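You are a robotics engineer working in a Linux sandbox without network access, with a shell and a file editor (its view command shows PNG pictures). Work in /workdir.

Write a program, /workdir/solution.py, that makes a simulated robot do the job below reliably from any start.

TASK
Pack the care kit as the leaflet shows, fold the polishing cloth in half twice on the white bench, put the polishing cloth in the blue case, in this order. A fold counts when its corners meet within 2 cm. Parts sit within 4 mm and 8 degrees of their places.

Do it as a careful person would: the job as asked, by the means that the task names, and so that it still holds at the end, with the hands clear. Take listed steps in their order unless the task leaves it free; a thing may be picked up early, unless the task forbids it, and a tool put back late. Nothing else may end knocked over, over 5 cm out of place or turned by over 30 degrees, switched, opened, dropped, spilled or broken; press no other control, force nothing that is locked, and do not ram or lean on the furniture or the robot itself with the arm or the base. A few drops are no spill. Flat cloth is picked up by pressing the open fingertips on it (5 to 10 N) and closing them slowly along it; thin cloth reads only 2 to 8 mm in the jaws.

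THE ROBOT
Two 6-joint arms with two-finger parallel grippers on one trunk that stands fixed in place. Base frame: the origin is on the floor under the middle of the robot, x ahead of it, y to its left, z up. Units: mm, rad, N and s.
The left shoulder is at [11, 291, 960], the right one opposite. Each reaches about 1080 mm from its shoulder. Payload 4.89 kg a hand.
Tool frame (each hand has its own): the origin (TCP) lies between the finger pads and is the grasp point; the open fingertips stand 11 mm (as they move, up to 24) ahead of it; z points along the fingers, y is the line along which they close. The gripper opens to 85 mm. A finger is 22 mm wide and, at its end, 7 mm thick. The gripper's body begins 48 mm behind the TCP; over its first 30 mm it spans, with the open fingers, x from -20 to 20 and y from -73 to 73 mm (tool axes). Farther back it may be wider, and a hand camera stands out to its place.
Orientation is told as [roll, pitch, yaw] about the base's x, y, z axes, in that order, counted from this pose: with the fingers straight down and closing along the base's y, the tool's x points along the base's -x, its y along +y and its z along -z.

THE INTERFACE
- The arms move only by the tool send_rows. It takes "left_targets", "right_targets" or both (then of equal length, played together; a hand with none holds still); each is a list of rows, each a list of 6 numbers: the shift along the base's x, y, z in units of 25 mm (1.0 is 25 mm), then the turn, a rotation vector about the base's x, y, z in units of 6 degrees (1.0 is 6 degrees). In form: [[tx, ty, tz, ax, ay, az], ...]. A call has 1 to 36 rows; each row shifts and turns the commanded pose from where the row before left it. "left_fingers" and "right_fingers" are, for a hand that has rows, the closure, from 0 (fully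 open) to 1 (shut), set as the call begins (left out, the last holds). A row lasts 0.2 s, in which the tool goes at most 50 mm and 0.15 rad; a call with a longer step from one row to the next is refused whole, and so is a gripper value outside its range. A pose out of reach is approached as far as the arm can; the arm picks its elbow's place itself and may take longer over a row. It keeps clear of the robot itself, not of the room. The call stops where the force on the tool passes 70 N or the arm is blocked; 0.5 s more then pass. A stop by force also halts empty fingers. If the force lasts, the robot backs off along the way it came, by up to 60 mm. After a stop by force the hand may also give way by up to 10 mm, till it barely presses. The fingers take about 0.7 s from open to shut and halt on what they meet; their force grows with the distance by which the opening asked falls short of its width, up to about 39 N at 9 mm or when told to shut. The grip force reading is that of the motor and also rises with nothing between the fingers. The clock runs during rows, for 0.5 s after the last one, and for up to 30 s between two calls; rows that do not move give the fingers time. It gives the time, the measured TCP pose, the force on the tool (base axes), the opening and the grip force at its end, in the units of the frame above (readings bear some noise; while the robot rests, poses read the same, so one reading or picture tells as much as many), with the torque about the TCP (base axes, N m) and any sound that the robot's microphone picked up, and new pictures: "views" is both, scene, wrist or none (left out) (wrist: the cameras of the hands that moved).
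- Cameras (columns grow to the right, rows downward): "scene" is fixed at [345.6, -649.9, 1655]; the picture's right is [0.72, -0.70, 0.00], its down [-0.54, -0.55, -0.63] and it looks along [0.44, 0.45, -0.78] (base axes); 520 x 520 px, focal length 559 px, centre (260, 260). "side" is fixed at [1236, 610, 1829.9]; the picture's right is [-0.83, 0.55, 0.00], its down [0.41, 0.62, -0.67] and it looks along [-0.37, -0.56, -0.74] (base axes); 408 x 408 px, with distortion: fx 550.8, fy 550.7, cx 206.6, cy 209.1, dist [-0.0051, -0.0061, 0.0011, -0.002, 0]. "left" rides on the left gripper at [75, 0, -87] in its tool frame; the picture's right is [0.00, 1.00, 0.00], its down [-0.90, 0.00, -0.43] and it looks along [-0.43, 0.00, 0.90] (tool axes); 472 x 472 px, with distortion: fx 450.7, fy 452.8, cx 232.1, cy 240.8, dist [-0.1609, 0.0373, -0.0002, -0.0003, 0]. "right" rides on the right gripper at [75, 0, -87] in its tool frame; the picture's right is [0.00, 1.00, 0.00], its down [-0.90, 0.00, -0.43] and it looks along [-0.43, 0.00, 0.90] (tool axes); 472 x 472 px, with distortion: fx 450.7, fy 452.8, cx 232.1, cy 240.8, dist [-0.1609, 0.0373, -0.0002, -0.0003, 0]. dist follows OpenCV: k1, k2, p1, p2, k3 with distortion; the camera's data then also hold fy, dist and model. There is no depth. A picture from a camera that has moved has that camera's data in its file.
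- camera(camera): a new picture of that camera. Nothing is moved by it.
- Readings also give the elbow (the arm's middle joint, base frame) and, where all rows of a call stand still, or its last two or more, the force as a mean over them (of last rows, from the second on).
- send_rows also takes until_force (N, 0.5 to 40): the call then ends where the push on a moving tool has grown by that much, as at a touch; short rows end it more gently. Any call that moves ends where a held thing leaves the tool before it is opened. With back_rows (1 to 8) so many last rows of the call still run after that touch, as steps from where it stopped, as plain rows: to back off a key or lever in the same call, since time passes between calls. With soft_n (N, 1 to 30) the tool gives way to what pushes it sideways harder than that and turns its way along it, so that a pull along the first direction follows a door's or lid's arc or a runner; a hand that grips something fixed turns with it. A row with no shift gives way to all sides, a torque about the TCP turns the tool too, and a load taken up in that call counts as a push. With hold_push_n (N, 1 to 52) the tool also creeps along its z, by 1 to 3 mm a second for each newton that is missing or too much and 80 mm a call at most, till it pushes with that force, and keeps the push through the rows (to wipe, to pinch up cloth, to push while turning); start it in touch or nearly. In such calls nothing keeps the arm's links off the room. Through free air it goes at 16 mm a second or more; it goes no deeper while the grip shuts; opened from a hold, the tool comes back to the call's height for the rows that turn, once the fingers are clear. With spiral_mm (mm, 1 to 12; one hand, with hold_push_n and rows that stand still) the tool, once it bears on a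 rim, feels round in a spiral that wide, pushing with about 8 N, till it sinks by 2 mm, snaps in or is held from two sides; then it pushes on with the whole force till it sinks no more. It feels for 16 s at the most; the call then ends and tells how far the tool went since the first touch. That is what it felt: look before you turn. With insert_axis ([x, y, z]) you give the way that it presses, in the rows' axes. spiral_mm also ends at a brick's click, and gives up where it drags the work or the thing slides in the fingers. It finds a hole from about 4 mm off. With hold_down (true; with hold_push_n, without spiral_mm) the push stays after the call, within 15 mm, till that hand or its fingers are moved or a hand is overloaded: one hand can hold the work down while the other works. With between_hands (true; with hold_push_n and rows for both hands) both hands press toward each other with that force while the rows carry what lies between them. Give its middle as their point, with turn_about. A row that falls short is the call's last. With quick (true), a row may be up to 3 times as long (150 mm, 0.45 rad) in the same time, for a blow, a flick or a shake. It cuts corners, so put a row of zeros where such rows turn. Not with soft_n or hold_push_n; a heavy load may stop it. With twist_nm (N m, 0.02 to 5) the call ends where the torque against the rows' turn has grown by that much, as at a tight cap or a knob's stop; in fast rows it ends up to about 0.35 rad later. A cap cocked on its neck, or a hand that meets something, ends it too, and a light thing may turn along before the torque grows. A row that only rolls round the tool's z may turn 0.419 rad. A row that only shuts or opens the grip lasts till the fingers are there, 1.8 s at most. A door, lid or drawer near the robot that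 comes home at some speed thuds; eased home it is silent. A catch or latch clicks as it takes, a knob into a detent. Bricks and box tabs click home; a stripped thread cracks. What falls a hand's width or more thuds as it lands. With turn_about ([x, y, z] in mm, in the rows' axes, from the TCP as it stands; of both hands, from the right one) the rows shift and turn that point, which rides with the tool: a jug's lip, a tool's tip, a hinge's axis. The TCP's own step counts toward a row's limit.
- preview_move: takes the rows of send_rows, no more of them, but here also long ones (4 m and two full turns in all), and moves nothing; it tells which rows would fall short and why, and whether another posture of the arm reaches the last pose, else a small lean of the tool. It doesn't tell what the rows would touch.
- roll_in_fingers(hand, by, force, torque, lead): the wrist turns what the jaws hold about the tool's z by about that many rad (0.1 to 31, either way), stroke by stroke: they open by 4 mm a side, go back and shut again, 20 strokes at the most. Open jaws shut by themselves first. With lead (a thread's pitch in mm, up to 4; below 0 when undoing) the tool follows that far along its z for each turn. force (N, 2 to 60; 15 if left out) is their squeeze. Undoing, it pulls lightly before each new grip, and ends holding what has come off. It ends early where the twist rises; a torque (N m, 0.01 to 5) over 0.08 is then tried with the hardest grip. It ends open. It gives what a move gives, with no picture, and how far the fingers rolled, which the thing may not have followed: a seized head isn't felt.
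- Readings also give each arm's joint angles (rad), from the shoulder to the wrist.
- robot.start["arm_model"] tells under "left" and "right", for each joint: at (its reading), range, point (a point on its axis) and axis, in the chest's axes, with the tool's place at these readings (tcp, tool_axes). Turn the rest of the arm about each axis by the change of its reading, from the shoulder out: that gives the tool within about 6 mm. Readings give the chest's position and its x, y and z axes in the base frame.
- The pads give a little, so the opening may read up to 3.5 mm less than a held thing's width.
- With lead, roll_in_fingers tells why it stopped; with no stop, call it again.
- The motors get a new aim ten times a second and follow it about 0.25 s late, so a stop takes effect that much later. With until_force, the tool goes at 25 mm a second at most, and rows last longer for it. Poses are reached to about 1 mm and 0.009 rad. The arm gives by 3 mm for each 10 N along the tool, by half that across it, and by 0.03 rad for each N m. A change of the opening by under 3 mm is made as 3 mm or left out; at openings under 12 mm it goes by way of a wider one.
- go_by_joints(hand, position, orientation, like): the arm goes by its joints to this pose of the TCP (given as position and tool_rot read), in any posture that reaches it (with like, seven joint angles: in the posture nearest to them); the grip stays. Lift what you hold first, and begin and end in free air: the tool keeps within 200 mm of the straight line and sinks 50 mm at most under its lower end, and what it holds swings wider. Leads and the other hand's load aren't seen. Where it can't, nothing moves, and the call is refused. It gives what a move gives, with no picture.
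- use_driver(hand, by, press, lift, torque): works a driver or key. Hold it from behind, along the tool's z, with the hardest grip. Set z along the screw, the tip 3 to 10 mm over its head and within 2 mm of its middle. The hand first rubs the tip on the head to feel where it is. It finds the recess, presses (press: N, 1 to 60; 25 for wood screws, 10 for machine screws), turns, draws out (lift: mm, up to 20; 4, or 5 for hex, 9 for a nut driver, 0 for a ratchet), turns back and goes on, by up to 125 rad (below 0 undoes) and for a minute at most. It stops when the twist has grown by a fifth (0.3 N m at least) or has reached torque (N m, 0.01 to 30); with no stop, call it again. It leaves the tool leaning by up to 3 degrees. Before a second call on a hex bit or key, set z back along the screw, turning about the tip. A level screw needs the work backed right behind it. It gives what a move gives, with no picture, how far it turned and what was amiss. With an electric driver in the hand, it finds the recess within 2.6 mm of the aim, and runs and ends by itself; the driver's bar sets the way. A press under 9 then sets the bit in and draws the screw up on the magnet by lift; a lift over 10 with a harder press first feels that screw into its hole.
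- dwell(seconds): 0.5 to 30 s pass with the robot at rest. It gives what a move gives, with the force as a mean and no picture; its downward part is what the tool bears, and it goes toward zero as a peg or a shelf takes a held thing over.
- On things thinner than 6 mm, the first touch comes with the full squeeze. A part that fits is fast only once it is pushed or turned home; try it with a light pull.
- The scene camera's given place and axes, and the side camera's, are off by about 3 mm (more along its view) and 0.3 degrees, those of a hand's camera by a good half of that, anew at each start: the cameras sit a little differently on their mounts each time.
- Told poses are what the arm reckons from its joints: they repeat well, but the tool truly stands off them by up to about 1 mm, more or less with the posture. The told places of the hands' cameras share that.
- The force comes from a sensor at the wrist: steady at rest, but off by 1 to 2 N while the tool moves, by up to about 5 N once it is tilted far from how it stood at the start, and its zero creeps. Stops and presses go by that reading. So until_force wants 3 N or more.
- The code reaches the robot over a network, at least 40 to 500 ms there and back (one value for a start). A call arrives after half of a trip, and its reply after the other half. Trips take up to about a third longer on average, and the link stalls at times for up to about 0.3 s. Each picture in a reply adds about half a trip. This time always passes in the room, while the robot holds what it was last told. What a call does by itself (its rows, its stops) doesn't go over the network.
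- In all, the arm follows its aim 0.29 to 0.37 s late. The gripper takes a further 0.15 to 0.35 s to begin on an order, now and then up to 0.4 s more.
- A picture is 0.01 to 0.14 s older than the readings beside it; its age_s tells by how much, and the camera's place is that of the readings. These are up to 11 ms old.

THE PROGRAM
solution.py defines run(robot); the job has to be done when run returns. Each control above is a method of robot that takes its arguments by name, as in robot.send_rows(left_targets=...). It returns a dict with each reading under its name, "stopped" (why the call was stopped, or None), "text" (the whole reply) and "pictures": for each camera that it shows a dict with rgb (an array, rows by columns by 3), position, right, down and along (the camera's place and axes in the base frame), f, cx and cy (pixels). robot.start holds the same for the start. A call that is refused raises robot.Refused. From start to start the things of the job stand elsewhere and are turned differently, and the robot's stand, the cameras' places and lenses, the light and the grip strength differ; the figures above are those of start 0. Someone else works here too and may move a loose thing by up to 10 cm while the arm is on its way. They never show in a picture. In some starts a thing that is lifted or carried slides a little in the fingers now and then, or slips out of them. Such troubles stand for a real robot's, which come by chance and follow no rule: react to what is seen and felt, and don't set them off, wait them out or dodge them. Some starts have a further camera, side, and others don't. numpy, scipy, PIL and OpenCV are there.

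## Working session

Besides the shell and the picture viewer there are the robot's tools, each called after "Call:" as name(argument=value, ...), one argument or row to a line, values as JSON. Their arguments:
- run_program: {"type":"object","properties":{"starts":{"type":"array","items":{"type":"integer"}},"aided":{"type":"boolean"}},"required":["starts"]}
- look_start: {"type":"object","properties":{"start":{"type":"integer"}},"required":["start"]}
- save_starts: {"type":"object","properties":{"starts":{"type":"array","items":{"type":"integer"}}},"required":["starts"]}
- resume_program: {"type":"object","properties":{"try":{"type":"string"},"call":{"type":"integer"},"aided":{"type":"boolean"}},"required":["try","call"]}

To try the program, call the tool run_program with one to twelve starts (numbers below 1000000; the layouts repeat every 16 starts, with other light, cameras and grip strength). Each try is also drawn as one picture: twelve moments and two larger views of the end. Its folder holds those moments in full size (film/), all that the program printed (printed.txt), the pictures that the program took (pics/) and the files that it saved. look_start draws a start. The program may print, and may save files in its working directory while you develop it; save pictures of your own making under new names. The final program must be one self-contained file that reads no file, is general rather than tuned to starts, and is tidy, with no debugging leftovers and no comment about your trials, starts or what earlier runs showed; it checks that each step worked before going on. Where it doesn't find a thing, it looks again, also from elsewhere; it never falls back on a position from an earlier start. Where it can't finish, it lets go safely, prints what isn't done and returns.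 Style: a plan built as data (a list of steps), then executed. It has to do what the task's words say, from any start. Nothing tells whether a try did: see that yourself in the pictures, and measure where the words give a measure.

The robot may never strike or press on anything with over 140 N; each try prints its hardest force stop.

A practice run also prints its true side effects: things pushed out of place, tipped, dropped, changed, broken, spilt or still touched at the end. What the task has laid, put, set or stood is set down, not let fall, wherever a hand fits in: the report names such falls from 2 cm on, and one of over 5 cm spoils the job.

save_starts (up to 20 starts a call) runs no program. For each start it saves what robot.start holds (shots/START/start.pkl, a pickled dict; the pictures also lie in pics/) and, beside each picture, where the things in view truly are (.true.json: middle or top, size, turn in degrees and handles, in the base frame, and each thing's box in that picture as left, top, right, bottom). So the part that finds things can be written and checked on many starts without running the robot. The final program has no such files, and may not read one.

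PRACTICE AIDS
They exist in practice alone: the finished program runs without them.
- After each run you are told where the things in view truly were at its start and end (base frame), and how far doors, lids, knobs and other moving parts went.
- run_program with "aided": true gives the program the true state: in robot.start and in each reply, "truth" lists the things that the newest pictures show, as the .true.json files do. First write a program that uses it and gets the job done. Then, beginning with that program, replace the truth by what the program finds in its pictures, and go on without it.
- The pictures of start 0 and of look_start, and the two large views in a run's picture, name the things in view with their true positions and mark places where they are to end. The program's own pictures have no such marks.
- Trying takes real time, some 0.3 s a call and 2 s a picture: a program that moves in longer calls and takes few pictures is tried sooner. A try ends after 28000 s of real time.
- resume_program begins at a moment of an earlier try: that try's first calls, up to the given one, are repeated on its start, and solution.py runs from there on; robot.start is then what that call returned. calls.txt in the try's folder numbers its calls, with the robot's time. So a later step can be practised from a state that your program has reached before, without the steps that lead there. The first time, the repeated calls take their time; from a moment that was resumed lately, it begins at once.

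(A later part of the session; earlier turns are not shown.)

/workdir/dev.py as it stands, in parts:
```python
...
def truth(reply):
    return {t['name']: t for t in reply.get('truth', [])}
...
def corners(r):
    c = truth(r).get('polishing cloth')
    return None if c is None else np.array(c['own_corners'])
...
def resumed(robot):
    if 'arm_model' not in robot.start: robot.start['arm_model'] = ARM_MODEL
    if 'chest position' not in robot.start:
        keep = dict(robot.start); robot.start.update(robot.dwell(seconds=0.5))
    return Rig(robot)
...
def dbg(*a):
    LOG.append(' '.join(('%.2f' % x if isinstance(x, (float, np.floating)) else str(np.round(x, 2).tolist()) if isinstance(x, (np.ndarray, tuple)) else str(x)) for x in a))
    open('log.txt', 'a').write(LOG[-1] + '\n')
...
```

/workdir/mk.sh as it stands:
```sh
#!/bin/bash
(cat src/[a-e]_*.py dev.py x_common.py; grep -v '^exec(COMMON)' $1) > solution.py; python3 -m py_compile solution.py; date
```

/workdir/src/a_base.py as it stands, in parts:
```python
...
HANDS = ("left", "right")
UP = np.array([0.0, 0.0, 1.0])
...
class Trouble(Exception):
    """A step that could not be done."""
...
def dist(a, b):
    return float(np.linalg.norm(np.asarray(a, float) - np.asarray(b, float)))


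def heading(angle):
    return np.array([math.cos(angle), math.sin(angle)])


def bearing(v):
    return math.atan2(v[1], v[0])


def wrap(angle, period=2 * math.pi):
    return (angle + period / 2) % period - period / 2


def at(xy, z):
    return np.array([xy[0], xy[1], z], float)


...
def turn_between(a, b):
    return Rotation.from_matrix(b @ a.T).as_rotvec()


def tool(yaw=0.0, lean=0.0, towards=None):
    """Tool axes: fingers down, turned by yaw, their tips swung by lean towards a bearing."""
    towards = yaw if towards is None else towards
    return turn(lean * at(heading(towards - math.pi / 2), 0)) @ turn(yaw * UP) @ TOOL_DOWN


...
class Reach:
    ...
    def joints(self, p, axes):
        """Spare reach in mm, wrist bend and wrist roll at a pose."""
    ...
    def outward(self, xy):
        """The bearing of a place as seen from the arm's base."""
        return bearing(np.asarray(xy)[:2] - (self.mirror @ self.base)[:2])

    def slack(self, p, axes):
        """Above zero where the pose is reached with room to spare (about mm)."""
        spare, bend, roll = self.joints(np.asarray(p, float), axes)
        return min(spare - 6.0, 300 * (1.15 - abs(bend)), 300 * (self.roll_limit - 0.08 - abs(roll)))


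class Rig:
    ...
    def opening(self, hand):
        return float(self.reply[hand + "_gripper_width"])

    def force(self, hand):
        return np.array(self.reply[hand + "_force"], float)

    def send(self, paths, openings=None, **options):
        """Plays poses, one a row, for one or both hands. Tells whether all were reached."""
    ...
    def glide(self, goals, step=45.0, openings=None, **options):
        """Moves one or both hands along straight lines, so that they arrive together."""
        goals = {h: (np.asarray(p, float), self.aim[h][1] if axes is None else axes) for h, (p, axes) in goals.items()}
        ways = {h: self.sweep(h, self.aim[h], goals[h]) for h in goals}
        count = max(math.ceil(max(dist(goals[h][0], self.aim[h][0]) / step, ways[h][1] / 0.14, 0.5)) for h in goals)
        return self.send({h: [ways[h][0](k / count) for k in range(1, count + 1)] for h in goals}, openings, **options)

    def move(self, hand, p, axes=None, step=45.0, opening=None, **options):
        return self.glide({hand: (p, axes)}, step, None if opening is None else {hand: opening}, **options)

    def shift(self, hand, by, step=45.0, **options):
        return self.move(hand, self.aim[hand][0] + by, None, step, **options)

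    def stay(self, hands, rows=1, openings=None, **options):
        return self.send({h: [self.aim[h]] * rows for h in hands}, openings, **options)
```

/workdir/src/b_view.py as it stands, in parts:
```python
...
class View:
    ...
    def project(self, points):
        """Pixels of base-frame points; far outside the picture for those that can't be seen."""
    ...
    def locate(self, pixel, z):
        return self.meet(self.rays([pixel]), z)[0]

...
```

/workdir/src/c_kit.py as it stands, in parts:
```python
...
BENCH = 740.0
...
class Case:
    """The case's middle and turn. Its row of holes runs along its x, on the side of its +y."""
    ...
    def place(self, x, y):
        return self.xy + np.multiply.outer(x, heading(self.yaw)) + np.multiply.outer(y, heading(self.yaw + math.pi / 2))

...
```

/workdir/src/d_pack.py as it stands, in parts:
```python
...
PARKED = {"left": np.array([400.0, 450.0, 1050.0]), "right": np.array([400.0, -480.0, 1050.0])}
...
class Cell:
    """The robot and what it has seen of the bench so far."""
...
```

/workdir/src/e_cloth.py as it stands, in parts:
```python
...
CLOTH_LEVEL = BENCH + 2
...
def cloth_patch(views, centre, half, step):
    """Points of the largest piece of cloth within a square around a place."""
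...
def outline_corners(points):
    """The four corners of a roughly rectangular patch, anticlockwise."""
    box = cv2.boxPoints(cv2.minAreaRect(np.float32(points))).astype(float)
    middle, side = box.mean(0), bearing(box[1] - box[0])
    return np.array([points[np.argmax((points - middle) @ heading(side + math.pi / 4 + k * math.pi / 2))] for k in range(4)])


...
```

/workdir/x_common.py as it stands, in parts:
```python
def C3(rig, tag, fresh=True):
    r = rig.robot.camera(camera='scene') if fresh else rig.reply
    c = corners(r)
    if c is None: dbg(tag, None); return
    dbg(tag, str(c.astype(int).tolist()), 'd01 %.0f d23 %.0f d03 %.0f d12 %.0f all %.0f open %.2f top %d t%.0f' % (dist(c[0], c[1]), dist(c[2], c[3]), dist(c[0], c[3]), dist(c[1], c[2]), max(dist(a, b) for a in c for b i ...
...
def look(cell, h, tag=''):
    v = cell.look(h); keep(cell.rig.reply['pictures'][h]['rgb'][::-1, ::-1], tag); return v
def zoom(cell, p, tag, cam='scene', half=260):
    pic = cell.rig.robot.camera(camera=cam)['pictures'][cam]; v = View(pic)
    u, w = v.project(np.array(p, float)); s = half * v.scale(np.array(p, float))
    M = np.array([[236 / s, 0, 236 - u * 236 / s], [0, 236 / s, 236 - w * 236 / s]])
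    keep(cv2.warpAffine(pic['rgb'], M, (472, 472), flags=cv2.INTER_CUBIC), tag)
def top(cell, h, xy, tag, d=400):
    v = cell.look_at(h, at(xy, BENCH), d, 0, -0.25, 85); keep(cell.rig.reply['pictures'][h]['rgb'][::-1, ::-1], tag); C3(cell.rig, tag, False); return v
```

Call:
run_program(
  starts=[16,18,20,22,23,26],
  aided=true,
)

```text
start 16: the program crashed; ended at 68 s after 39 calls; force stops 0; side effects: ck cloth is still touched; picture: runs/019_start16/film.png
truly, at the start (base frame, mm): care case middle [815.0, -401.0, 752.0], turned -85.0 degrees; glass cleaner bottle middle [970.0, -164.0, 778.0], turned -120.0 degrees; brass gland middle [699.0, -196.0, 759.0], turned -137.0 degrees; grease tub middle [870.0, -186.0, 758.0], turned 66.0 degrees; stopping plug middle [612.0, -363.0, 754.0], turned 4.0 degrees; drying capsule middle [622.0, -228.0, 761.0], turned 98.0 degrees; touch-up paint pot middle [768.0, -155.0, 758.0], turned 46.0 degrees; polishing cloth middle [798.0, 104.0, 741.0], its own corners [[606.0, 265.0, 741.0], [640.0, -77.0, 741.0], [980.0, -50.0, 741.0], [947.0, 291.0, 741.0]], 100% lying open; white bench top [907.0, -50.0, 740.0], turned -90.0 degrees; blue case top [784.0, -404.0, 744.0], turned -85.0 degrees
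truly, at the end (base frame, mm): care case middle [815.0, -401.0, 752.0], turned -85.0 degrees; glass cleaner bottle middle [970.0, -164.0, 778.0], turned -120.0 degrees; brass gland middle [699.0, -196.0, 759.0], turned -137.0 degrees; grease tub middle [870.0, -186.0, 758.0], turned 66.0 degrees; stopping plug middle [612.0, -363.0, 754.0], turned 4.0 degrees; drying capsule middle [622.0, -228.0, 761.0], turned 98.0 degrees; touch-up paint pot middle [768.0, -155.0, 758.0], turned 46.0 degrees; polishing cloth middle [846.0, 31.0, 846.0], its own corners [[863.0, 43.0, 747.0], [846.0, 34.0, 767.0], [885.0, -31.0, 748.0], [887.0, 53.0, 755.0]], 8% lying open; white bench top [907.0, -50.0, 740.0], turned -90.0 degrees; blue case top [784.0, -404.0, 744.0], turned -85.0 degrees; leaflet middle [1125.0, -67.0, 873.0], turned -93.0 degrees
Traceback (most recent call last):
  File "solution.py", line 1224, in run
    sq = fold(cell, hands, o + 82 * heading(phi), phi, 0 if one else 68, w, np.pi / 2, c1, 1, roll)
  File "solution.py", line 1205, in fold
    play(rig, hands, [K(hang, phi1, L + 15), K(hang + 10 * d, phi1, L - 5), K(hang + 60 * d, phi1, L - 35), K(hang + 135 * d, phi1, 70, roll / 2), K(hang + 195 * d, phi1, 25, roll), K(c1, phi1, 6 + 14 * roll, roll)], 12)
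    ~~~~^^^^^^^^^^^^^^^^^^^^^^^^^^^^^^^^^^^^^^^^^^^^^^^^^^^^^^^^^^^^^^^^^^^^^^^^^^^^^^^^^^^^^^^^^^^^^^^^^^^^^^^^^^^^^^^^^^^^^^^^^^^^^^^^^^^^^^^^^^^^^^^^^^^^^^^^^^^^^^^^^^^^^^^^^^^^^^^^^^^^^^^^^^^^^^^^^^^^^^^^^^^^^^^^^^^^
  File "solution.py", line 1186, in play
    ok = rig.send(paths)
  File "solution.py", line 158, in send
    self.reply = self.robot.send_rows(**call)
                 ~~~~~~~~~~~~~~~~~~~~^^^^^^^^
Refused: row 1 steps farther than a row can; nothing moved

start 18: the program ran to its end; ended at 167 s after 65 calls; force stops 0; side effects: none; picture: runs/019_start18/film.png
truly, at the start (base frame, mm): care case middle [700.0, -385.0, 752.0], turned 85.0 degrees; glass cleaner bottle middle [508.0, -124.0, 778.0], turned -10.0 degrees; brass gland middle [578.0, -185.0, 759.0], turned -127.0 degrees; grease tub middle [732.0, -196.0, 758.0], turned 38.0 degrees; stopping plug middle [501.0, -244.0, 754.0], turned 58.0 degrees; drying capsule middle [671.0, -187.0, 761.0], turned 70.0 degrees; touch-up paint pot middle [767.0, -131.0, 758.0], turned -59.0 degrees; polishing cloth middle [673.0, 155.0, 741.0], its own corners [[532.0, 362.0, 741.0], [471.0, 24.0, 741.0], [806.0, -43.0, 741.0], [867.0, 295.0, 741.0]], 100% lying open; white bench top [807.0, 0.0, 740.0], turned -90.0 degrees; blue case top [731.0, -387.0, 744.0], turned 85.0 degrees
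truly, at the end (base frame, mm): care case middle [700.0, -385.0, 752.0], turned 85.0 degrees; glass cleaner bottle middle [508.0, -124.0, 778.0], turned -10.0 degrees; brass gland middle [578.0, -185.0, 759.0], turned -127.0 degrees; grease tub middle [732.0, -196.0, 758.0], turned 38.0 degrees; stopping plug middle [501.0, -244.0, 754.0], turned 58.0 degrees; drying capsule middle [671.0, -187.0, 761.0], turned 70.0 degrees; touch-up paint pot middle [767.0, -131.0, 758.0], turned -59.0 degrees; polishing cloth middle [750.0, -389.0, 760.0], its own corners [[804.0, -316.0, 745.0], [825.0, -311.0, 745.0], [820.0, -453.0, 745.0], [822.0, -462.0, 745.0]], 25% lying open; white bench top [807.0, 0.0, 740.0], turned -90.0 degrees; blue case top [731.0, -387.0, 744.0], turned 85.0 degrees; leaflet middle [1029.0, -158.0, 873.0], turned -100.0 degrees

start 20: the program crashed; ended at 110 s after 58 calls; force stops 0; side effects: none; picture: runs/019_start20/film.png
truly, at the start (base frame, mm): care case middle [771.0, -457.0, 752.0], turned -157.0 degrees; glass cleaner bottle middle [796.0, -159.0, 778.0], turned 46.0 degrees; brass gland middle [953.0, -210.0, 759.0], turned -60.0 degrees; grease tub middle [892.0, -194.0, 758.0], turned -55.0 degrees; stopping plug middle [663.0, -172.0, 754.0], turned -176.0 degrees; drying capsule middle [667.0, -226.0, 761.0], turned 141.0 degrees; touch-up paint pot middle [809.0, -236.0, 758.0], turned 78.0 degrees; polishing cloth middle [768.0, 102.0, 741.0], its own corners [[569.0, 254.0, 741.0], [618.0, -86.0, 741.0], [957.0, -44.0, 741.0], [908.0, 296.0, 741.0]], 100% lying open; white bench top [907.0, -50.0, 740.0], turned -90.0 degrees; blue case top [759.0, -429.0, 744.0], turned -157.0 degrees
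truly, at the end (base frame, mm): care case middle [771.0, -457.0, 752.0], turned -157.0 degrees; glass cleaner bottle middle [796.0, -159.0, 778.0], turned 46.0 degrees; brass gland middle [953.0, -210.0, 759.0], turned -60.0 degrees; grease tub middle [892.0, -194.0, 758.0], turned -55.0 degrees; stopping plug middle [663.0, -172.0, 754.0], turned -176.0 degrees; drying capsule middle [667.0, -226.0, 761.0], turned 141.0 degrees; touch-up paint pot middle [809.0, -236.0, 758.0], turned 78.0 degrees; polishing cloth middle [842.0, 21.0, 753.0], its own corners [[926.0, 181.0, 741.0], [769.0, -117.0, 743.0], [768.0, -129.0, 741.0], [921.0, 167.0, 743.0]], 29% lying open; white bench top [907.0, -50.0, 740.0], turned -90.0 degrees; blue case top [759.0, -429.0, 744.0], turned -157.0 degrees; leaflet middle [1119.0, -175.0, 873.0], turned -92.0 degrees
Traceback (most recent call last):
  File "solution.py", line 1233, in run
    play(rig, [h], [K(m - 100 * d, a, 200), K(m - 95 * d, a, 165), K(m - 55 * d, a, 130), K(m + 15 * d, a, 70), K(m + 55 * d, a, 30), K(m + 65 * d, a, 14)], 12)
    ~~~~^^^^^^^^^^^^^^^^^^^^^^^^^^^^^^^^^^^^^^^^^^^^^^^^^^^^^^^^^^^^^^^^^^^^^^^^^^^^^^^^^^^^^^^^^^^^^^^^^^^^^^^^^^^^^^^^^^^^^^^^^^^^^^^^^^^^^^^^^^^^^^^^^^^^^^^^
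  File "solution.py", line 1186, in play
    ok = rig.send(paths)
  File "solution.py", line 158, in send
    self.reply = self.robot.send_rows(**call)
                 ~~~~~~~~~~~~~~~~~~~~^^^^^^^^
Refused: row 1 steps farther than a row can; nothing moved

start 22: the program crashed; ended at 65 s after 39 calls; force stops 0; side effects: ck cloth is still touched; picture: runs/019_start22/film.png
truly, at the start (base frame, mm): care case middle [740.0, -456.0, 752.0], turned -23.0 degrees; glass cleaner bottle middle [768.0, -183.0, 778.0], turned 35.0 degrees; brass gland middle [574.0, -163.0, 759.0], turned -7.0 degrees; grease tub middle [964.0, -234.0, 758.0], turned 131.0 degrees; stopping plug middle [858.0, -147.0, 754.0], turned -122.0 degrees; drying capsule middle [864.0, -227.0, 761.0], turned -180.0 degrees; touch-up paint pot middle [685.0, -150.0, 758.0], turned -164.0 degrees; polishing cloth middle [777.0, 79.0, 741.0], its own corners [[591.0, 247.0, 741.0], [612.0, -96.0, 741.0], [953.0, -82.0, 741.0], [933.0, 261.0, 741.0]], 100% lying open; white bench top [907.0, -50.0, 740.0], turned -90.0 degrees; blue case top [728.0, -485.0, 744.0], turned -23.0 degrees
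truly, at the end (base frame, mm): care case middle [740.0, -456.0, 752.0], turned -23.0 degrees; glass cleaner bottle middle [768.0, -183.0, 778.0], turned 35.0 degrees; brass gland middle [574.0, -163.0, 759.0], turned -7.0 degrees; grease tub middle [964.0, -234.0, 758.0], turned 131.0 degrees; stopping plug middle [858.0, -147.0, 754.0], turned -122.0 degrees; drying capsule middle [864.0, -227.0, 761.0], turned -180.0 degrees; touch-up paint pot middle [685.0, -150.0, 758.0], turned -164.0 degrees; polishing cloth middle [855.0, 50.0, 754.0], its own corners [[915.0, 184.0, 745.0], [797.0, -84.0, 742.0], [795.0, -110.0, 747.0], [931.0, 175.0, 741.0]], 23% lying open; white bench top [907.0, -50.0, 740.0], turned -90.0 degrees; blue case top [728.0, -485.0, 744.0], turned -23.0 degrees; leaflet middle [1135.0, -190.0, 873.0], turned -95.0 degrees
Traceback (most recent call last):
  File "solution.py", line 1224, in run
    sq = fold(cell, hands, o + 82 * heading(phi), phi, 0 if one else 68, w, np.pi / 2, c1, 1, roll)
  File "solution.py", line 1204, in fold
    play(rig, hands, [K(c, phi, L + 15), K(hang, phi1, L + 15)]); C3(rig, 'hang'); dbg('w', *[rig.opening(h) for h in hands])
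    ~~~~^^^^^^^^^^^^^^^^^^^^^^^^^^^^^^^^^^^^^^^^^^^^^^^^^^^^^^^^
  File "solution.py", line 1186, in play
    ok = rig.send(paths)
  File "solution.py", line 158, in send
    self.reply = self.robot.send_rows(**call)
                 ~~~~~~~~~~~~~~~~~~~~^^^^^^^^
Refused: row 1 steps farther than a row can; nothing moved

start 23: the program ran to its end; ended at 135 s after 63 calls; force stops 0; side effects: none; picture: runs/019_start23/film.png
truly, at the start (base frame, mm): care case middle [656.0, -445.0, 752.0], turned 1.0 degrees; glass cleaner bottle middle [845.0, -246.0, 778.0], turned -112.0 degrees; brass gland middle [688.0, -246.0, 759.0], turned 56.0 degrees; grease tub middle [819.0, -182.0, 758.0], turned -77.0 degrees; stopping plug middle [733.0, -193.0, 754.0], turned 159.0 degrees; drying capsule middle [868.0, -390.0, 761.0], turned 100.0 degrees; touch-up paint pot middle [559.0, -234.0, 758.0], turned 43.0 degrees; polishing cloth middle [650.0, 48.0, 741.0], its own corners [[459.0, 209.0, 741.0], [491.0, -132.0, 741.0], [832.0, -107.0, 741.0], [800.0, 235.0, 741.0]], 100% lying open; white bench top [807.0, -100.0, 740.0], turned -90.0 degrees; blue case top [656.0, -476.0, 744.0], turned 1.0 degrees; leaflet middle [996.0, -98.0, 873.0], turned -93.0 degrees
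truly, at the end (base frame, mm): care case middle [656.0, -445.0, 752.0], turned 1.0 degrees; glass cleaner bottle middle [845.0, -246.0, 778.0], turned -112.0 degrees; brass gland middle [688.0, -246.0, 759.0], turned 56.0 degrees; grease tub middle [819.0, -182.0, 758.0], turned -77.0 degrees; stopping plug middle [733.0, -193.0, 754.0], turned 159.0 degrees; drying capsule middle [868.0, -390.0, 761.0], turned 100.0 degrees; touch-up paint pot middle [559.0, -234.0, 758.0], turned 43.0 degrees; polishing cloth middle [625.0, 40.0, 757.0], its own corners [[712.0, 157.0, 741.0], [603.0, 23.0, 741.0], [663.0, -60.0, 744.0], [663.0, -64.0, 742.0]], 25% lying open; white bench top [807.0, -100.0, 740.0], turned -90.0 degrees; blue case top [656.0, -476.0, 744.0], turned 1.0 degrees

start 26: the program ran to its end; ended at 142 s after 67 calls; force stops 0; side effects: none; picture: runs/019_start26/film.png
truly, at the start (base frame, mm): care case middle [787.0, -443.0, 752.0], turned -58.0 degrees; glass cleaner bottle middle [735.0, -148.0, 778.0], turned 52.0 degrees; brass gland middle [733.0, -204.0, 759.0], turned 12.0 degrees; grease tub middle [856.0, -201.0, 758.0], turned 126.0 degrees; stopping plug middle [604.0, -200.0, 754.0], turned -104.0 degrees; drying capsule middle [579.0, -109.0, 761.0], turned 105.0 degrees; touch-up paint pot middle [790.0, -187.0, 758.0], turned 89.0 degrees; polishing cloth middle [790.0, 59.0, 741.0], its own corners [[604.0, 226.0, 741.0], [626.0, -117.0, 741.0], [967.0, -101.0, 741.0], [945.0, 242.0, 741.0]], 100% lying open; white bench top [907.0, -50.0, 740.0], turned -90.0 degrees; blue case top [760.0, -460.0, 744.0], turned -58.0 degrees
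truly, at the end (base frame, mm): care case middle [787.0, -443.0, 752.0], turned -58.0 degrees; glass cleaner bottle middle [735.0, -148.0, 778.0], turned 52.0 degrees; brass gland middle [733.0, -204.0, 759.0], turned 12.0 degrees; grease tub middle [856.0, -201.0, 758.0], turned 126.0 degrees; stopping plug middle [604.0, -200.0, 754.0], turned -104.0 degrees; drying capsule middle [579.0, -109.0, 761.0], turned 105.0 degrees; touch-up paint pot middle [790.0, -187.0, 758.0], turned 89.0 degrees; polishing cloth middle [833.0, -8.0, 751.0], its own corners [[897.0, 158.0, 741.0], [738.0, -128.0, 741.0], [758.0, -144.0, 741.0], [908.0, 145.0, 741.0]], 29% lying open; white bench top [907.0, -50.0, 740.0], turned -90.0 degrees; blue case top [760.0, -460.0, 744.0], turned -58.0 degrees
```

```bash
cd /workdir; for d in runs/019_*; do echo == $d; grep -v "^  close [1-9]" $d/log.txt | cut -c1-260 | grep -v "^\(left\|right\|time\)"; done; grep close runs/019_start22/log.txt | head -8
```

```text
== runs/019_start16
variant 40 0.00 0
  close 0 None [2.5, 22.3, 765.7, 8.3] [4.0, 2.7, 765.8, 6.0]
shut [[620, 267, 741], [655, -76, 742], [969, -52, 741], [934, 290, 741]] d01 345 d23 344 d03 315 d12 315 all 473 open 0.96 top 752 t23
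lift [[780, 284, 765], [803, -59, 763], [818, -67, 764], [784, 274, 764]] d01 344 d23 343 d03 11 d12 17 all 353 open 0.08 top 932 t27
SHORT None [852.58, 12.25, 1.05, 155.57, 186.0, -0.0] time_s: 29.7
hang [[926, 177, 765], [765, -127, 763], [765, -139, 764], [925, 165, 764]] d01 344 d23 344 d03 12 d12 12 all 355 open 0.06 top 932 t30
w 2.50 2.50
SHORT None [666.39, 119.75, 1.05, 155.57, 6.0, -0.0] time_s: 30.8

laid [[926, 179, 763], [763, -123, 756], [760, -134, 758], [931, 164, 762]] d01 343 d23 344 d03 16 d12 12 all 354 open 0.07 top 930 t31
fold1 [[932, 187, 741], [771, -105, 747], [773, -125, 742], [932, 170, 741]] d01 333 d23 335 d03 17 d12 21 all 350 open 0.32 top 770 t42
  close 0 stopped in row 1 (left hand): the held thing left the tool; the commanded pose is now the measured one [0.0, 16.7, 764.3, 1.9] [5.5, 3.5, 768.4, 2.3]
shut [[941, 172, 741], [780, -92, 747], [779, -117, 741], [942, 158, 741]] d01 309 d23 320 d03 14 d12 26 all 331 open 0.29 top 780 t63
SHORT None [780.0, 71.0, 2.64, 66.0, 186.0, -0.0] time_s: 66.5
lift [[855, 56, 741], [847, 35, 755], [888, -38, 741], [888, 53, 743]] d01 26 d23 91 d03 33 d12 85 all 100 open 0.09 top 925 t66
SHORT None [830.0, 57.25, 1.57, 66.0, 186.0, -0.0] time_s: 67.9
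hang [[863, 43, 747], [846, 33, 767], [882, -34, 749], [887, 51, 754]] d01 28 d23 85 d03 26 d12 78 all 85 open 0.09 top 936 t68
w 0.00 5.50
== runs/019_start18
variant 40 0.50 0
  close 0 None [3.6, 3.9, 765.9, 7.5] [4.0, 4.4, 765.5, 7.5]
shut [[549, 361, 741], [486, 22, 742], [794, -42, 741], [855, 297, 741]] d01 345 d23 344 d03 313 d12 315 all 472 open 0.95 top 752 t26
lift [[699, 333, 765], [631, -4, 763], [632, -14, 765], [703, 322, 764]] d01 344 d23 343 d03 12 d12 10 all 353 open 0.08 top 932 t31
hang [[839, 218, 765], [662, -76, 763], [661, -87, 764], [838, 207, 764]] d01 343 d23 343 d03 11 d12 11 all 353 open 0.09 top 932 t35
w 2.10 2.10
laid [[789, 246, 741], [618, -53, 741], [613, -59, 742], [785, 239, 744]] d01 344 d23 344 d03 9 d12 8 all 352 open 0.53 top 758 t42
fold1 [[789, 246, 741], [618, -53, 741], [614, -59, 742], [786, 238, 744]] d01 344 d23 343 d03 9 d12 7 all 352 open 0.53 top 753 t58
  close 0 None [5.7, 24.5, 766.4, 7.0] [2.7, 13.3, 766.0, 8.5]
shut [[786, 248, 741], [613, -50, 741], [625, -44, 742], [783, 215, 742]] d01 345 d23 303 d03 33 d12 13 all 345 open 0.49 top 777 t82
lift [[662, 182, 741], [622, 85, 741], [691, 76, 766], [703, 79, 776]] d01 105 d23 16 d03 116 d12 74 all 116 open 0.13 top 936 t86
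hang [[663, 180, 741], [652, 128, 741], [725, 31, 764], [739, 12, 776]] d01 53 d23 26 d03 188 d12 124 all 188 open 0.13 top 936 t92
w 2.10 2.70
laid [[664, 181, 741], [656, 126, 741], [667, 25, 741], [659, 7, 742]] d01 56 d23 20 d03 174 d12 102 all 174 open 0.33 top 772 t98
fold2 [[664, 181, 741], [656, 126, 741], [668, 25, 741], [660, 7, 742]] d01 56 d23 20 d03 174 d12 102 all 174 open 0.34 top 772 t114
  close 0 None [3.1, 7.1, 766.2, 6.1]
up [[647, 219, 741], [665, 160, 741], [629, 103, 757], [630, 100, 757]] d01 62 d23 3 d03 121 d12 69 all 121 open 0.13 top 950 t142
case [[804, -316, 745], [825, -311, 745], [820, -453, 745], [822, -462, 745]] d01 22 d23 9 d03 147 d12 142 all 151 open 0.25 top 798 t166
== runs/019_start20
variant 30 0.50 1
  close 0 None [3.0, 4.7, 766.4, 6.3] [2.3, 30.9, 765.5, 7.5]
shut [[584, 259, 741], [629, -82, 741], [944, -47, 741], [898, 293, 741]] d01 344 d23 343 d03 316 d12 317 all 472 open 0.96 top 752 t24
lift [[741, 281, 763], [788, -60, 763], [798, -68, 765], [748, 272, 761]] d01 344 d23 344 d03 12 d12 13 all 354 open 0.08 top 931 t28
SHORT None [852.58, 10.0, 1.05, 155.76, 186.0, -0.0] time_s: 32.0

hang [[925, 174, 763], [768, -132, 762], [771, -145, 764], [923, 163, 761]] d01 344 d23 343 d03 11 d12 13 all 354 open 0.07 top 931 t32
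w 2.70 2.30
SHORT None [666.39, 117.5, 1.05, 155.76, 13.0, -0.5] time_s: 33.6
laid [[927, 175, 761], [762, -126, 756], [763, -138, 758], [926, 164, 760]] d01 343 d23 343 d03 11 d12 12 all 353 open 0.08 top 929 t34
fold1 [[926, 181, 741], [769, -117, 743], [768, -129, 741], [921, 167, 743]] d01 337 d23 333 d03 15 d12 12 all 348 open 0.29 top 789 t47
  close 0 None [0.0, 24.8, 763.9, 6.4]
shut [[926, 181, 741], [769, -117, 743], [768, -129, 741], [921, 167, 743]] d01 337 d23 333 d03 15 d12 12 all 348 open 0.29 top 789 t63
lift [[926, 181, 741], [769, -117, 743], [768, -129, 741], [921, 167, 743]] d01 337 d23 333 d03 15 d12 12 all 348 open 0.29 top 789 t67
SHORT None [830.0, 55.0, 1.57, 0.0, 186.0, -0.0] time_s: 72.1

hang [[926, 181, 741], [769, -117, 743], [768, -129, 741], [921, 167, 743]] d01 337 d23 333 d03 15 d12 12 all 348 open 0.29 top 789 t72
w 0.00
SHORT None [615.0, 55.0, 1.57, 0.0, 13.0, -0.5] time_s: 74.0
r
laid [[926, 181, 741], [769, -117, 743], [768, -129, 741], [921, 167, 743]] d01 337 d23 333 d03 15 d12 12 all 348 open 0.29 top 789 t74
fold2 [[926, 181, 741], [769, -117, 743], [768, -129, 741], [921, 167, 743]] d01 337 d23 333 d03 15 d12 12 all 348 open 0.29 top 789 t85
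  close 0 None [0.0, 23.3, 763.9, 7.1]
SHORT None [801.0, 107.5, 1.57, 0.0, 200.0, 0.0] time_s: 106.8

up [[926, 181, 741], [769, -117, 743], [768, -129, 741], [921, 167, 743]] d01 337 d23 333 d03 15 d12 12 all 348 open 0.29 top 789 t107
SHORT None [850.94, -389.39, 1.97, 0.0, 200.0, 0.0] time_s: 109.1

== runs/019_start22
variant 52 0.50 0
  close 0 None [3.1, 26.8, 765.7, 7.3] [3.1, 27.1, 766.0, 6.8]
shut [[618, 250, 741], [637, -93, 741], [930, -84, 741], [908, 259, 741]] d01 344 d23 344 d03 290 d12 293 all 457 open 0.88 top 753 t22
lift [[756, 259, 777], [780, -84, 775], [791, -92, 776], [768, 250, 776]] d01 344 d23 343 d03 15 d12 14 all 353 open 0.08 top 933 t26
SHORT None [852.58, 5.0, 1.05, 155.81, 186.0, -0.0] time_s: 28.1
hang [[914, 173, 776], [763, -136, 775], [762, -146, 776], [912, 162, 776]] d01 344 d23 343 d03 11 d12 10 all 353 open 0.08 top 933 t28
w 3.10 3.10
SHORT None [666.39, 112.5, 1.05, 155.81, 13.0, -0.5] time_s: 29.1
laid [[921, 172, 775], [763, -133, 769], [763, -143, 770], [919, 162, 775]] d01 344 d23 343 d03 10 d12 10 all 352 open 0.07 top 930 t29
fold1 [[936, 193, 743], [784, -99, 742], [786, -115, 741], [938, 173, 741]] d01 329 d23 326 d03 20 d12 16 all 343 open 0.25 top 791 t41
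  close 0 None [3.9, 3.1, 764.3, 6.2] [7.5, 9.6, 771.6, 7.1]
shut [[915, 184, 745], [796, -86, 742], [795, -110, 746], [931, 175, 741]] d01 295 d23 316 d03 19 d12 24 all 318 open 0.23 top 801 t63
SHORT stopped in row 3 (left hand): the held thing left the tool; the commanded pose is now the measured one [788.37, 76.07, 2.66, 66.0, 186.0, -0.0] time_s: 64.6
lift [[915, 184, 745], [797, -84, 742], [795, -110, 747], [931, 175, 741]] d01 293 d23 316 d03 19 d12 27 all 318 open 0.23 top 798 t65
== runs/019_start23
variant 30 0.00 0
  close 0 None [2.4, 9.2, 765.6, 6.9] [2.0, 38.9, 765.4, 6.5]
shut [[474, 212, 741], [504, -131, 742], [820, -109, 741], [787, 233, 741]] d01 344 d23 344 d03 314 d12 317 all 472 open 0.95 top 752 t25
lift [[631, 228, 764], [652, -115, 763], [657, -124, 765], [637, 218, 764]] d01 344 d23 343 d03 12 d12 10 all 353 open 0.08 top 932 t29
hang [[840, 159, 764], [665, -137, 763], [669, -151, 765], [841, 145, 763]] d01 344 d23 342 d03 14 d12 15 all 354 open 0.08 top 932 t32
w 2.40 2.00
laid [[790, 188, 741], [619, -110, 741], [615, -118, 742], [786, 180, 744]] d01 344 d23 344 d03 9 d12 9 all 353 open 0.53 top 754 t38
fold1 [[790, 188, 741], [619, -110, 741], [615, -118, 742], [787, 180, 744]] d01 344 d23 344 d03 9 d12 9 all 353 open 0.53 top 753 t50
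  close 0 None [0.4, 38.8, 766.0, 6.7] [4.0, 4.6, 766.4, 6.4]
shut [[788, 190, 741], [618, -110, 741], [627, -109, 743], [785, 165, 743]] d01 345 d23 316 d03 25 d12 9 all 345 open 0.51 top 764 t68
lift [[710, 161, 741], [603, -15, 741], [694, 15, 763], [702, 27, 763]] d01 206 d23 14 d03 136 d12 98 all 206 open 0.20 top 934 t72
SHORT stopped in row 14 (left hand): the held thing left the tool; the commanded pose is now the measured one [730.0, 50.0, 1.57, 66.0, 186.0, -0.0] time_s: 75.7
hang [[710, 161, 741], [603, 23, 741], [741, -42, 764], [754, -44, 766]] d01 175 d23 13 d03 211 d12 154 all 211 open 0.19 top 935 t76
w 0.00 2.00
laid [[712, 157, 741], [603, 23, 741], [663, -60, 744], [663, -64, 743]] d01 173 d23 4 d03 226 d12 102 all 226 open 0.24 top 803 t82
fold2 [[712, 157, 741], [603, 23, 741], [663, -60, 744], [663, -64, 742]] d01 173 d23 4 d03 226 d12 102 all 226 open 0.25 top 803 t94
  close 0 None [0.0, 29.3, 764.0, 6.2]
up [[712, 157, 741], [603, 23, 741], [663, -60, 744], [663, -64, 742]] d01 173 d23 4 d03 226 d12 102 all 226 open 0.25 top 803 t114
case [[712, 157, 741], [603, 23, 741], [663, -60, 744], [663, -64, 742]] d01 173 d23 4 d03 226 d12 102 all 226 open 0.25 top 803 t135
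== runs/019_start26
variant 52 0.00 1
  close 0 None [5.2, 3.5, 766.0, 6.8] [3.2, 32.5, 765.4, 7.2]
shut [[630, 230, 741], [650, -114, 741], [943, -104, 741], [922, 240, 741]] d01 345 d23 345 d03 292 d12 293 all 458 open 0.89 top 752 t26
lift [[761, 237, 776], [792, -105, 776], [795, -113, 777], [770, 229, 775]] d01 343 d23 343 d03 12 d12 9 all 352 open 0.08 top 933 t31
SHORT None [852.58, 5.0, 1.05, 155.85, 186.0, -0.0] time_s: 34.4
hang [[917, 170, 775], [765, -138, 776], [763, -147, 777], [917, 160, 775]] d01 343 d23 343 d03 10 d12 9 all 352 open 0.08 top 933 t34
w 3.20 3.20
SHORT None [666.39, 112.5, 1.05, 155.85, 6.0, -0.0] time_s: 36.1
laid [[920, 173, 775], [765, -133, 769], [763, -143, 770], [923, 161, 774]] d01 343 d23 344 d03 12 d12 10 all 353 open 0.09 top 930 t36
fold1 [[897, 158, 741], [738, -128, 741], [758, -144, 741], [908, 145, 741]] d01 327 d23 326 d03 17 d12 26 all 332 open 0.29 top 791 t49
  close 0 None [0.0, 23.9, 763.9, 6.8]
shut [[897, 158, 741], [738, -128, 741], [758, -144, 741], [908, 145, 741]] d01 327 d23 326 d03 17 d12 26 all 332 open 0.29 top 791 t69
lift [[897, 158, 741], [738, -128, 741], [758, -144, 741], [908, 145, 741]] d01 327 d23 326 d03 17 d12 26 all 332 open 0.29 top 791 t73
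SHORT None [830.0, 50.0, 1.57, 0.0, 186.0, -0.0] time_s: 77.9
hang [[897, 158, 741], [738, -128, 741], [758, -144, 741], [908, 145, 741]] d01 327 d23 326 d03 17 d12 26 all 332 open 0.29 top 791 t78
w 0.00
laid [[897, 158, 741], [738, -128, 741], [758, -144, 741], [908, 145, 741]] d01 327 d23 326 d03 17 d12 26 all 332 open 0.29 top 791 t85
fold2 [[897, 158, 741], [738, -128, 741], [758, -144, 741], [908, 145, 741]] d01 327 d23 326 d03 17 d12 26 all 332 open 0.29 top 791 t96
  close 0 None [0.0, 20.0, 763.9, 7.5]
up [[897, 158, 741], [738, -128, 741], [758, -144, 741], [908, 145, 741]] d01 327 d23 326 d03 17 d12 26 all 332 open 0.29 top 791 t119
case [[897, 158, 741], [738, -128, 741], [758, -144, 741], [908, 145, 741]] d01 327 d23 326 d03 17 d12 26 all 332 open 0.29 top 791 t142
  close 44 None [44.5, 2.8, 763.6, 6.0] [42.1, 3.8, 763.8, 7.7]
  close 34 None [33.5, 3.2, 765.0, 7.8] [32.8, 2.2, 764.7, 6.5]
  close 24 None [24.7, 2.9, 765.6, 7.0] [23.7, 1.5, 765.5, 5.7]
  close 14 None [14.0, 2.8, 765.7, 6.6] [14.3, 2.6, 765.8, 7.5]
  close 0 None [3.1, 26.8, 765.7, 7.3] [3.1, 27.1, 766.0, 6.8]
  close 44 None [44.7, 0.7, 762.0, 6.1] [41.1, 2.3, 767.4, 7.5]
  close 34 stopped in row 1 (left hand): the held thing left the tool; the commanded pose is now the measured one [33.5, 0.1, 763.4, 0.6] [30.4, 1.1, 769.1, 3.4]
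  close 24 None [24.4, 0.0, 764.0, 5.8] [21.3, 2.9, 769.2, 6.5]
```

View /workdir/runs/019_start18/sheet.png

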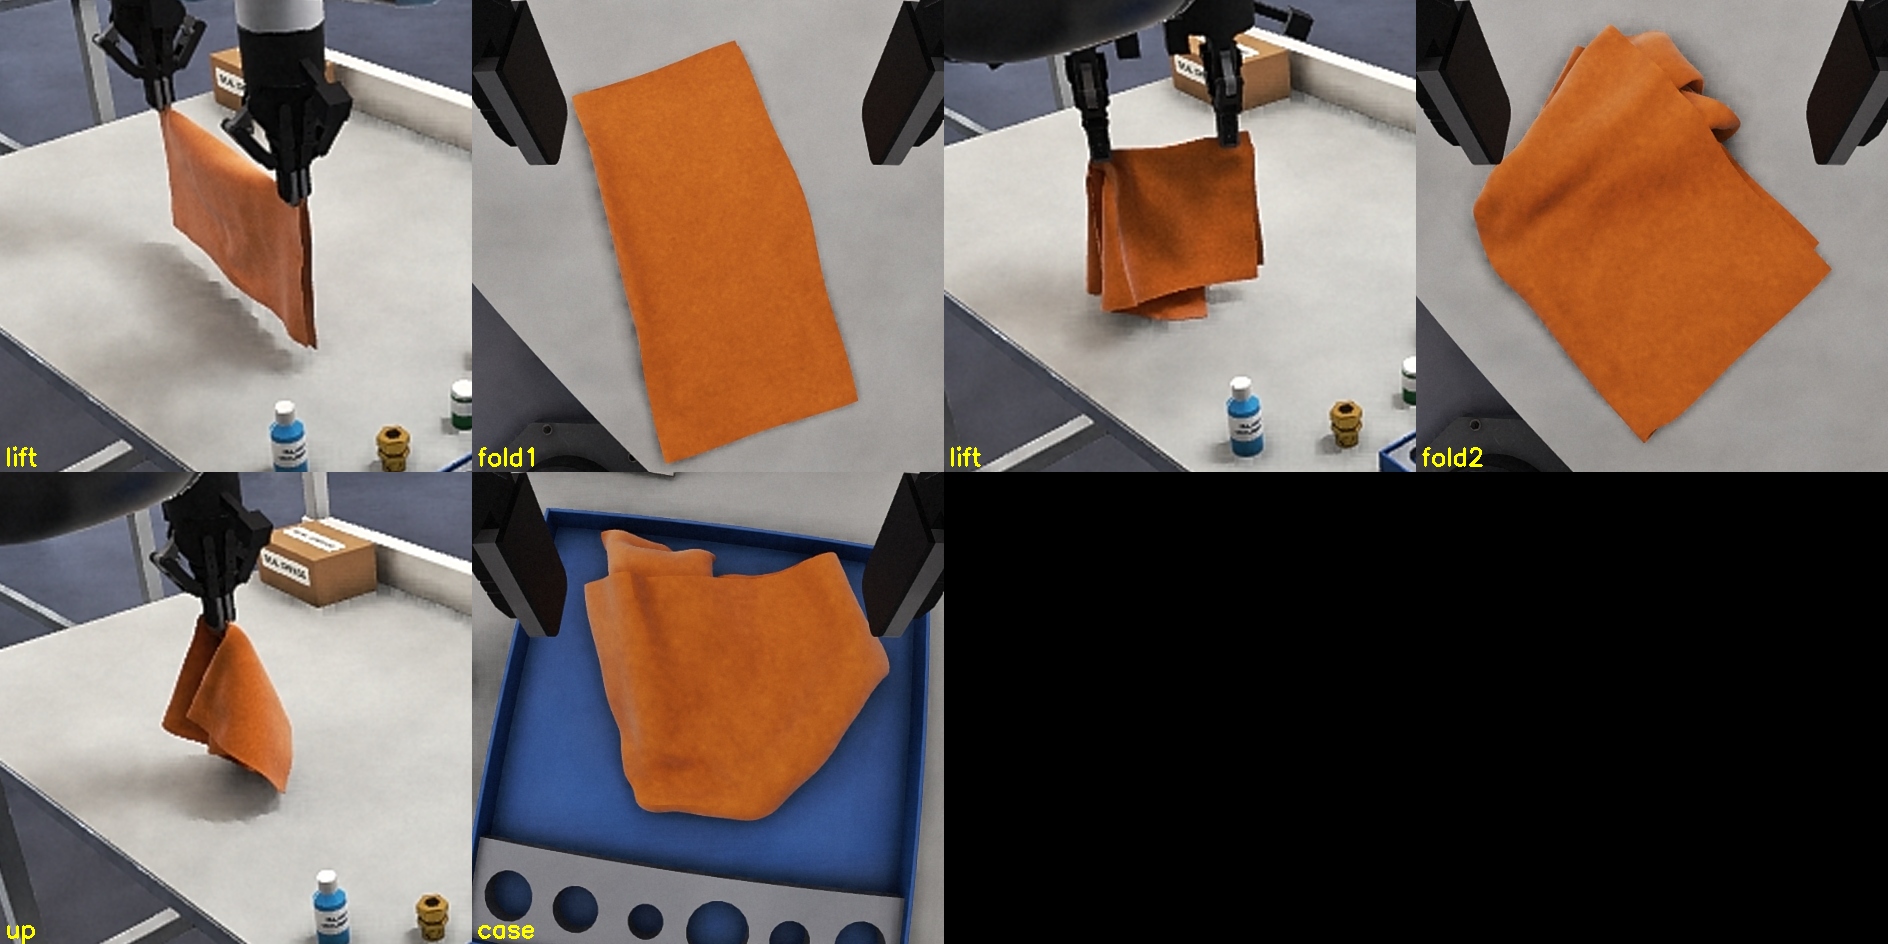

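```bash
cd /workdir; cat > e16.py <<'E'
exec(COMMON)
S = {'left': 1, 'right': -1}
def tips(xy, z, R, ahead=24): return at(xy, BENCH + z) - ahead * R[:, 2], R
def play(rig, poses, keys, step=15):
    paths = {}
    for a, b in zip(keys, keys[1:]):
        a, b = np.array(a, float), np.array(b, float)
        A, B = poses(*a), poses(*b)
        n = max(1, math.ceil(max(max(dist(A[h][0], B[h][0]) / step, np.linalg.norm(turn_between(A[h][1], B[h][1])) / 0.1) for h in A)))
        for k in range(1, n + 1):
            for h, pose in poses(*(a + (b - a) * k / n)).items(): paths.setdefault(h, []).append(pose)
    if not rig.send(paths):
        dbg('SHORT', rig.reply['stopped'], keys[-1], *[(h, rig.pose(h)[0], paths[h][-1][0]) for h in paths]); raise Trouble('short')
def gather(cell, goals, w):
    """goals: hand -> (xy, R)"""
    rig = cell.rig; hands = list(goals)
    rig.glide({h: tips(xy, 130, R) for h, (xy, R) in goals.items()}, openings={h: w for h in hands})
    rig.glide({h: tips(xy, 30, R) for h, (xy, R) in goals.items()}); rig.glide({h: tips(xy, 2, R) for h, (xy, R) in goals.items()}, 10)
    rig.stay(hands, 4, hold_push_n=7)
    for k in [x for x in (52, 44, 34, 24, 14) if x < w - 5] + [0]:
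        rig.stay(hands, 2 if k else 6, {h: k for h in hands}, hold_push_n=7)
    dbg('  shut', rig.reply['stopped'], *[(rig.opening(h), rig.reply[h + '_gripper_force'], rig.pose(h)[0][2], rig.force(h)[2]) for h in hands])
def bar(x, y, phi, W, z):
    return {h: tips(np.array([x, y]) + S[h] * W * heading(phi), z, tool(phi + (np.pi if h == 'left' else 0))) for h in HANDS}
def flat(p, s, d):
    R = tool(0, np.pi / 2 - p); x = np.cos(s) * R[:, 0] + np.sin(s) * np.array([0, d, 0])
    return np.c_[x, np.cross(R[:, 2], x), R[:, 2]]
def run(robot):
    try: trial(robot)
    except Trouble as e: dbg('TROUBLE', e)
def trial(robot):
    resumed(robot); cell = Cell(robot); rig = cell.rig
    rig.glide({h: (PARKED[h], tool()) for h in HANDS})
    r = robot.camera(camera='scene'); T0 = truth(r); C = corners(r)[:, :2]; edge = T0['white bench']['top'][0] - 352
    cc = T0['care case']; case = Case(np.array(cc['centre'][:2]), np.radians(cc['yaw']))
    inset, w2, pitch, way = {815: (2, 40, 0.2, 'O'), 700: (6, 40, 0.2, 'C'), 771: (2, 52, 0.1, 'C'), 740: (6, 52, 0.1, 'O'), 656: (2, 40, 0.3, 'O'), 787: (4, 40, 0.2, 'C'), 750: (2, 40, 0.2, 'O')}[int(cc['centre'][0])]; dbg('variant', inset, w2, pitch, way)
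    l, r = (C[0] + C[3]) / 2, (C[1] + C[2]) / 2
    c, phi, W = (l + r) / 2, bearing(l - r), dist(l, r) / 2 - 14; y = c[1] + 20; q = np.pi / 2
    gather(cell, {h: (c + S[h] * W * heading(phi), tool(phi + (np.pi if h == 'left' else 0))) for h in HANDS}, 38)
    W1 = W - 1
    play(rig, bar, [(*c, phi, W, 2), (*c, phi, W1, 20), (*c, phi, W1, 186), (edge - 25, y, q, W1, 186), (edge - 25, y, q, W1, 60), (edge + 10, y, q, W1, 28), (edge + 100, y, q, W1, 20), (edge + 135, y, q, W1, 6)])
    C3(rig, 'laid')
    rig.stay(HANDS, 4, {h: 22 for h in HANDS}); rig.glide({h: (rig.aim[h][0] + 35 * UP, None) for h in HANDS}, 8); rig.glide({h: (at(rig.aim[h][0], 900), None) for h in HANDS})
    rig.move('left', PARKED['left'], tool()); v = top(cell, 'right', np.array([edge + 60, y]), 'fold1'); C = corners(rig.reply)[:, :2]
    ym = C[:, 1].mean(); pts = cloth_patch([v], np.array([edge + 60, y]), 220, 1.0); band = pts[np.abs(pts[:, 1] - ym) < 15]
    far = pts[pts[:, 0] > band[:, 0].max() - 25]
    O = v.locate(v.project(at((band[:, 0].max(), ym), CLOTH_LEVEL)), BENCH + 6); O[1] = (far[:, 1].min() + far[:, 1].max()) / 2
    dbg('near', band[:, 0].min() - edge, 'far', O, O[0] - edge, 'ym', ym)
    d = -1
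    R = flat(pitch, q, d); N = np.array([edge - 4, ym])
    rig.move('right', *tips(O, 160, tool()))
    dbg('slack', rig.reach['left'].joints(*tips(N, 0, R)))
    dbg(rig.move('left', *tips(N - [70, 0], 120, R), opening=40), rig.move('left', *tips(N - [45, 0], 0, R)), rig.reply['left_joint angles']); look(cell, 'left', 'near')
    dbg(rig.move('left', *tips(N, 0, R), 8)); look(cell, 'left', 'at')
    rig.stay(['left'], 1, {'left': 0}); dbg('faces', rig.opening('left'), rig.force('left')); look(cell, 'left', 'pinch')
    G = O - [inset, 0]
    gather(cell, {'right': (G, tool())}, w2); C3(rig, 'shut2')
    def pair(dx, dy, z, zn, s, slack):
        return {'left': tips(N + [dx + slack, dy], zn, flat(pitch, s, d)), 'right': tips(G + [dx, dy], z, tool())}
    play(rig, pair, [(0, 0, 2, 0, q, 0), (0, 0, 20, 26, q, 2), (0, 0, 186, 194, q, 2)]); C3(rig, 'lift'); zoom(cell, at((G + N) / 2, 830), 'lift')
    h0 = -d * 150
    play(rig, pair, [(0, 0, 186, 194, q, 2), (38, h0, 186, 194, q, 2), (38, h0 + d * 10, 166, 174, q, 2), (38, h0 + d * 60, 136, 146, 1.2, 2), (38, h0 + d * 135, 70, 80, 0.6, 2), (38, h0 + d * 195, 25, 32, 0.2, 2), (38, h0 + d * 225, 8, 16, 0, 2)], 12)
    C3(rig, 'laid2'); zoom(cell, at((G + N) / 2, 750), 'laid2')
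    rig.stay(['left'], 4, {'left': 13}); rig.shift('left', [-60, 0, 3], 8); C3(rig, 'out')
    rig.stay(['right'], 4, {'right': 22}); rig.shift('right', UP * 35, 8); rig.shift('left', UP * 150); rig.move('left', PARKED['left'], tool())
    v = top(cell, 'right', (G + N) / 2 + [38, 0], 'fold2', 300); C = corners(rig.reply)[:, :2]
    K = outline_corners(cloth_patch([v], (G + N) / 2 + [38, 0], 200, 1.0)); k = np.argmin([dist(p, C.mean(0)) for p in K]); k = k if way == 'C' else (k + 2) % 4
    a = bearing(K[(k + 2) % 4] - K[k]); p = K[k] + 14 * heading(a); dbg('K', K, k, a)
    h = 'right'
    gather(cell, {h: (p, tool(a))}, 60); look(cell, h, 'got')
    one = lambda x, y, a, z: {h: tips((x, y), z, tool(a))}
    e = heading(a)
    play(rig, one, [(*p, a, 2), (*(p + 10 * e), a, 40), (*(p + 80 * e), a, 255)]); C3(rig, 'up'); zoom(cell, at(p + 80 * e, 880), 'up')
    m = case.place(0, -31)
    b = max((case.yaw + j for j in (np.pi / 4, 3 * np.pi / 4)), key=lambda b: min(rig.reach[h].slack(*tips(m + t * heading(b), z, tool(b))) for t, z in ((150, 255), (-115, 10))))
    rad = rig.reach[h].outward(m); b = rad + wrap(b - rad); e2 = heading(b); dbg('b', b)
    play(rig, one, [(*(p + 80 * e), a, 255), (*(p + 80 * e), a, 320), (*(m + 140 * e2), b, 320)], 30)
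    play(rig, one, [(*(m + 140 * e2), b, 320), (*(m + 140 * e2), b, 240), (*(m + 95 * e2), b, 205), (*(m + 0 * e2), b, 130), (*(m - 85 * e2), b, 40), (*(m - 108 * e2), b, 14)], 12); C3(rig, 'in')
    rig.stay([h], 4, {h: 24}); rig.shift(h, UP * 40, 8); top(cell, h, m, 'case', 300)
E
./mk.sh e16.py
```

```text
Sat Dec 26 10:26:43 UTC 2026
```

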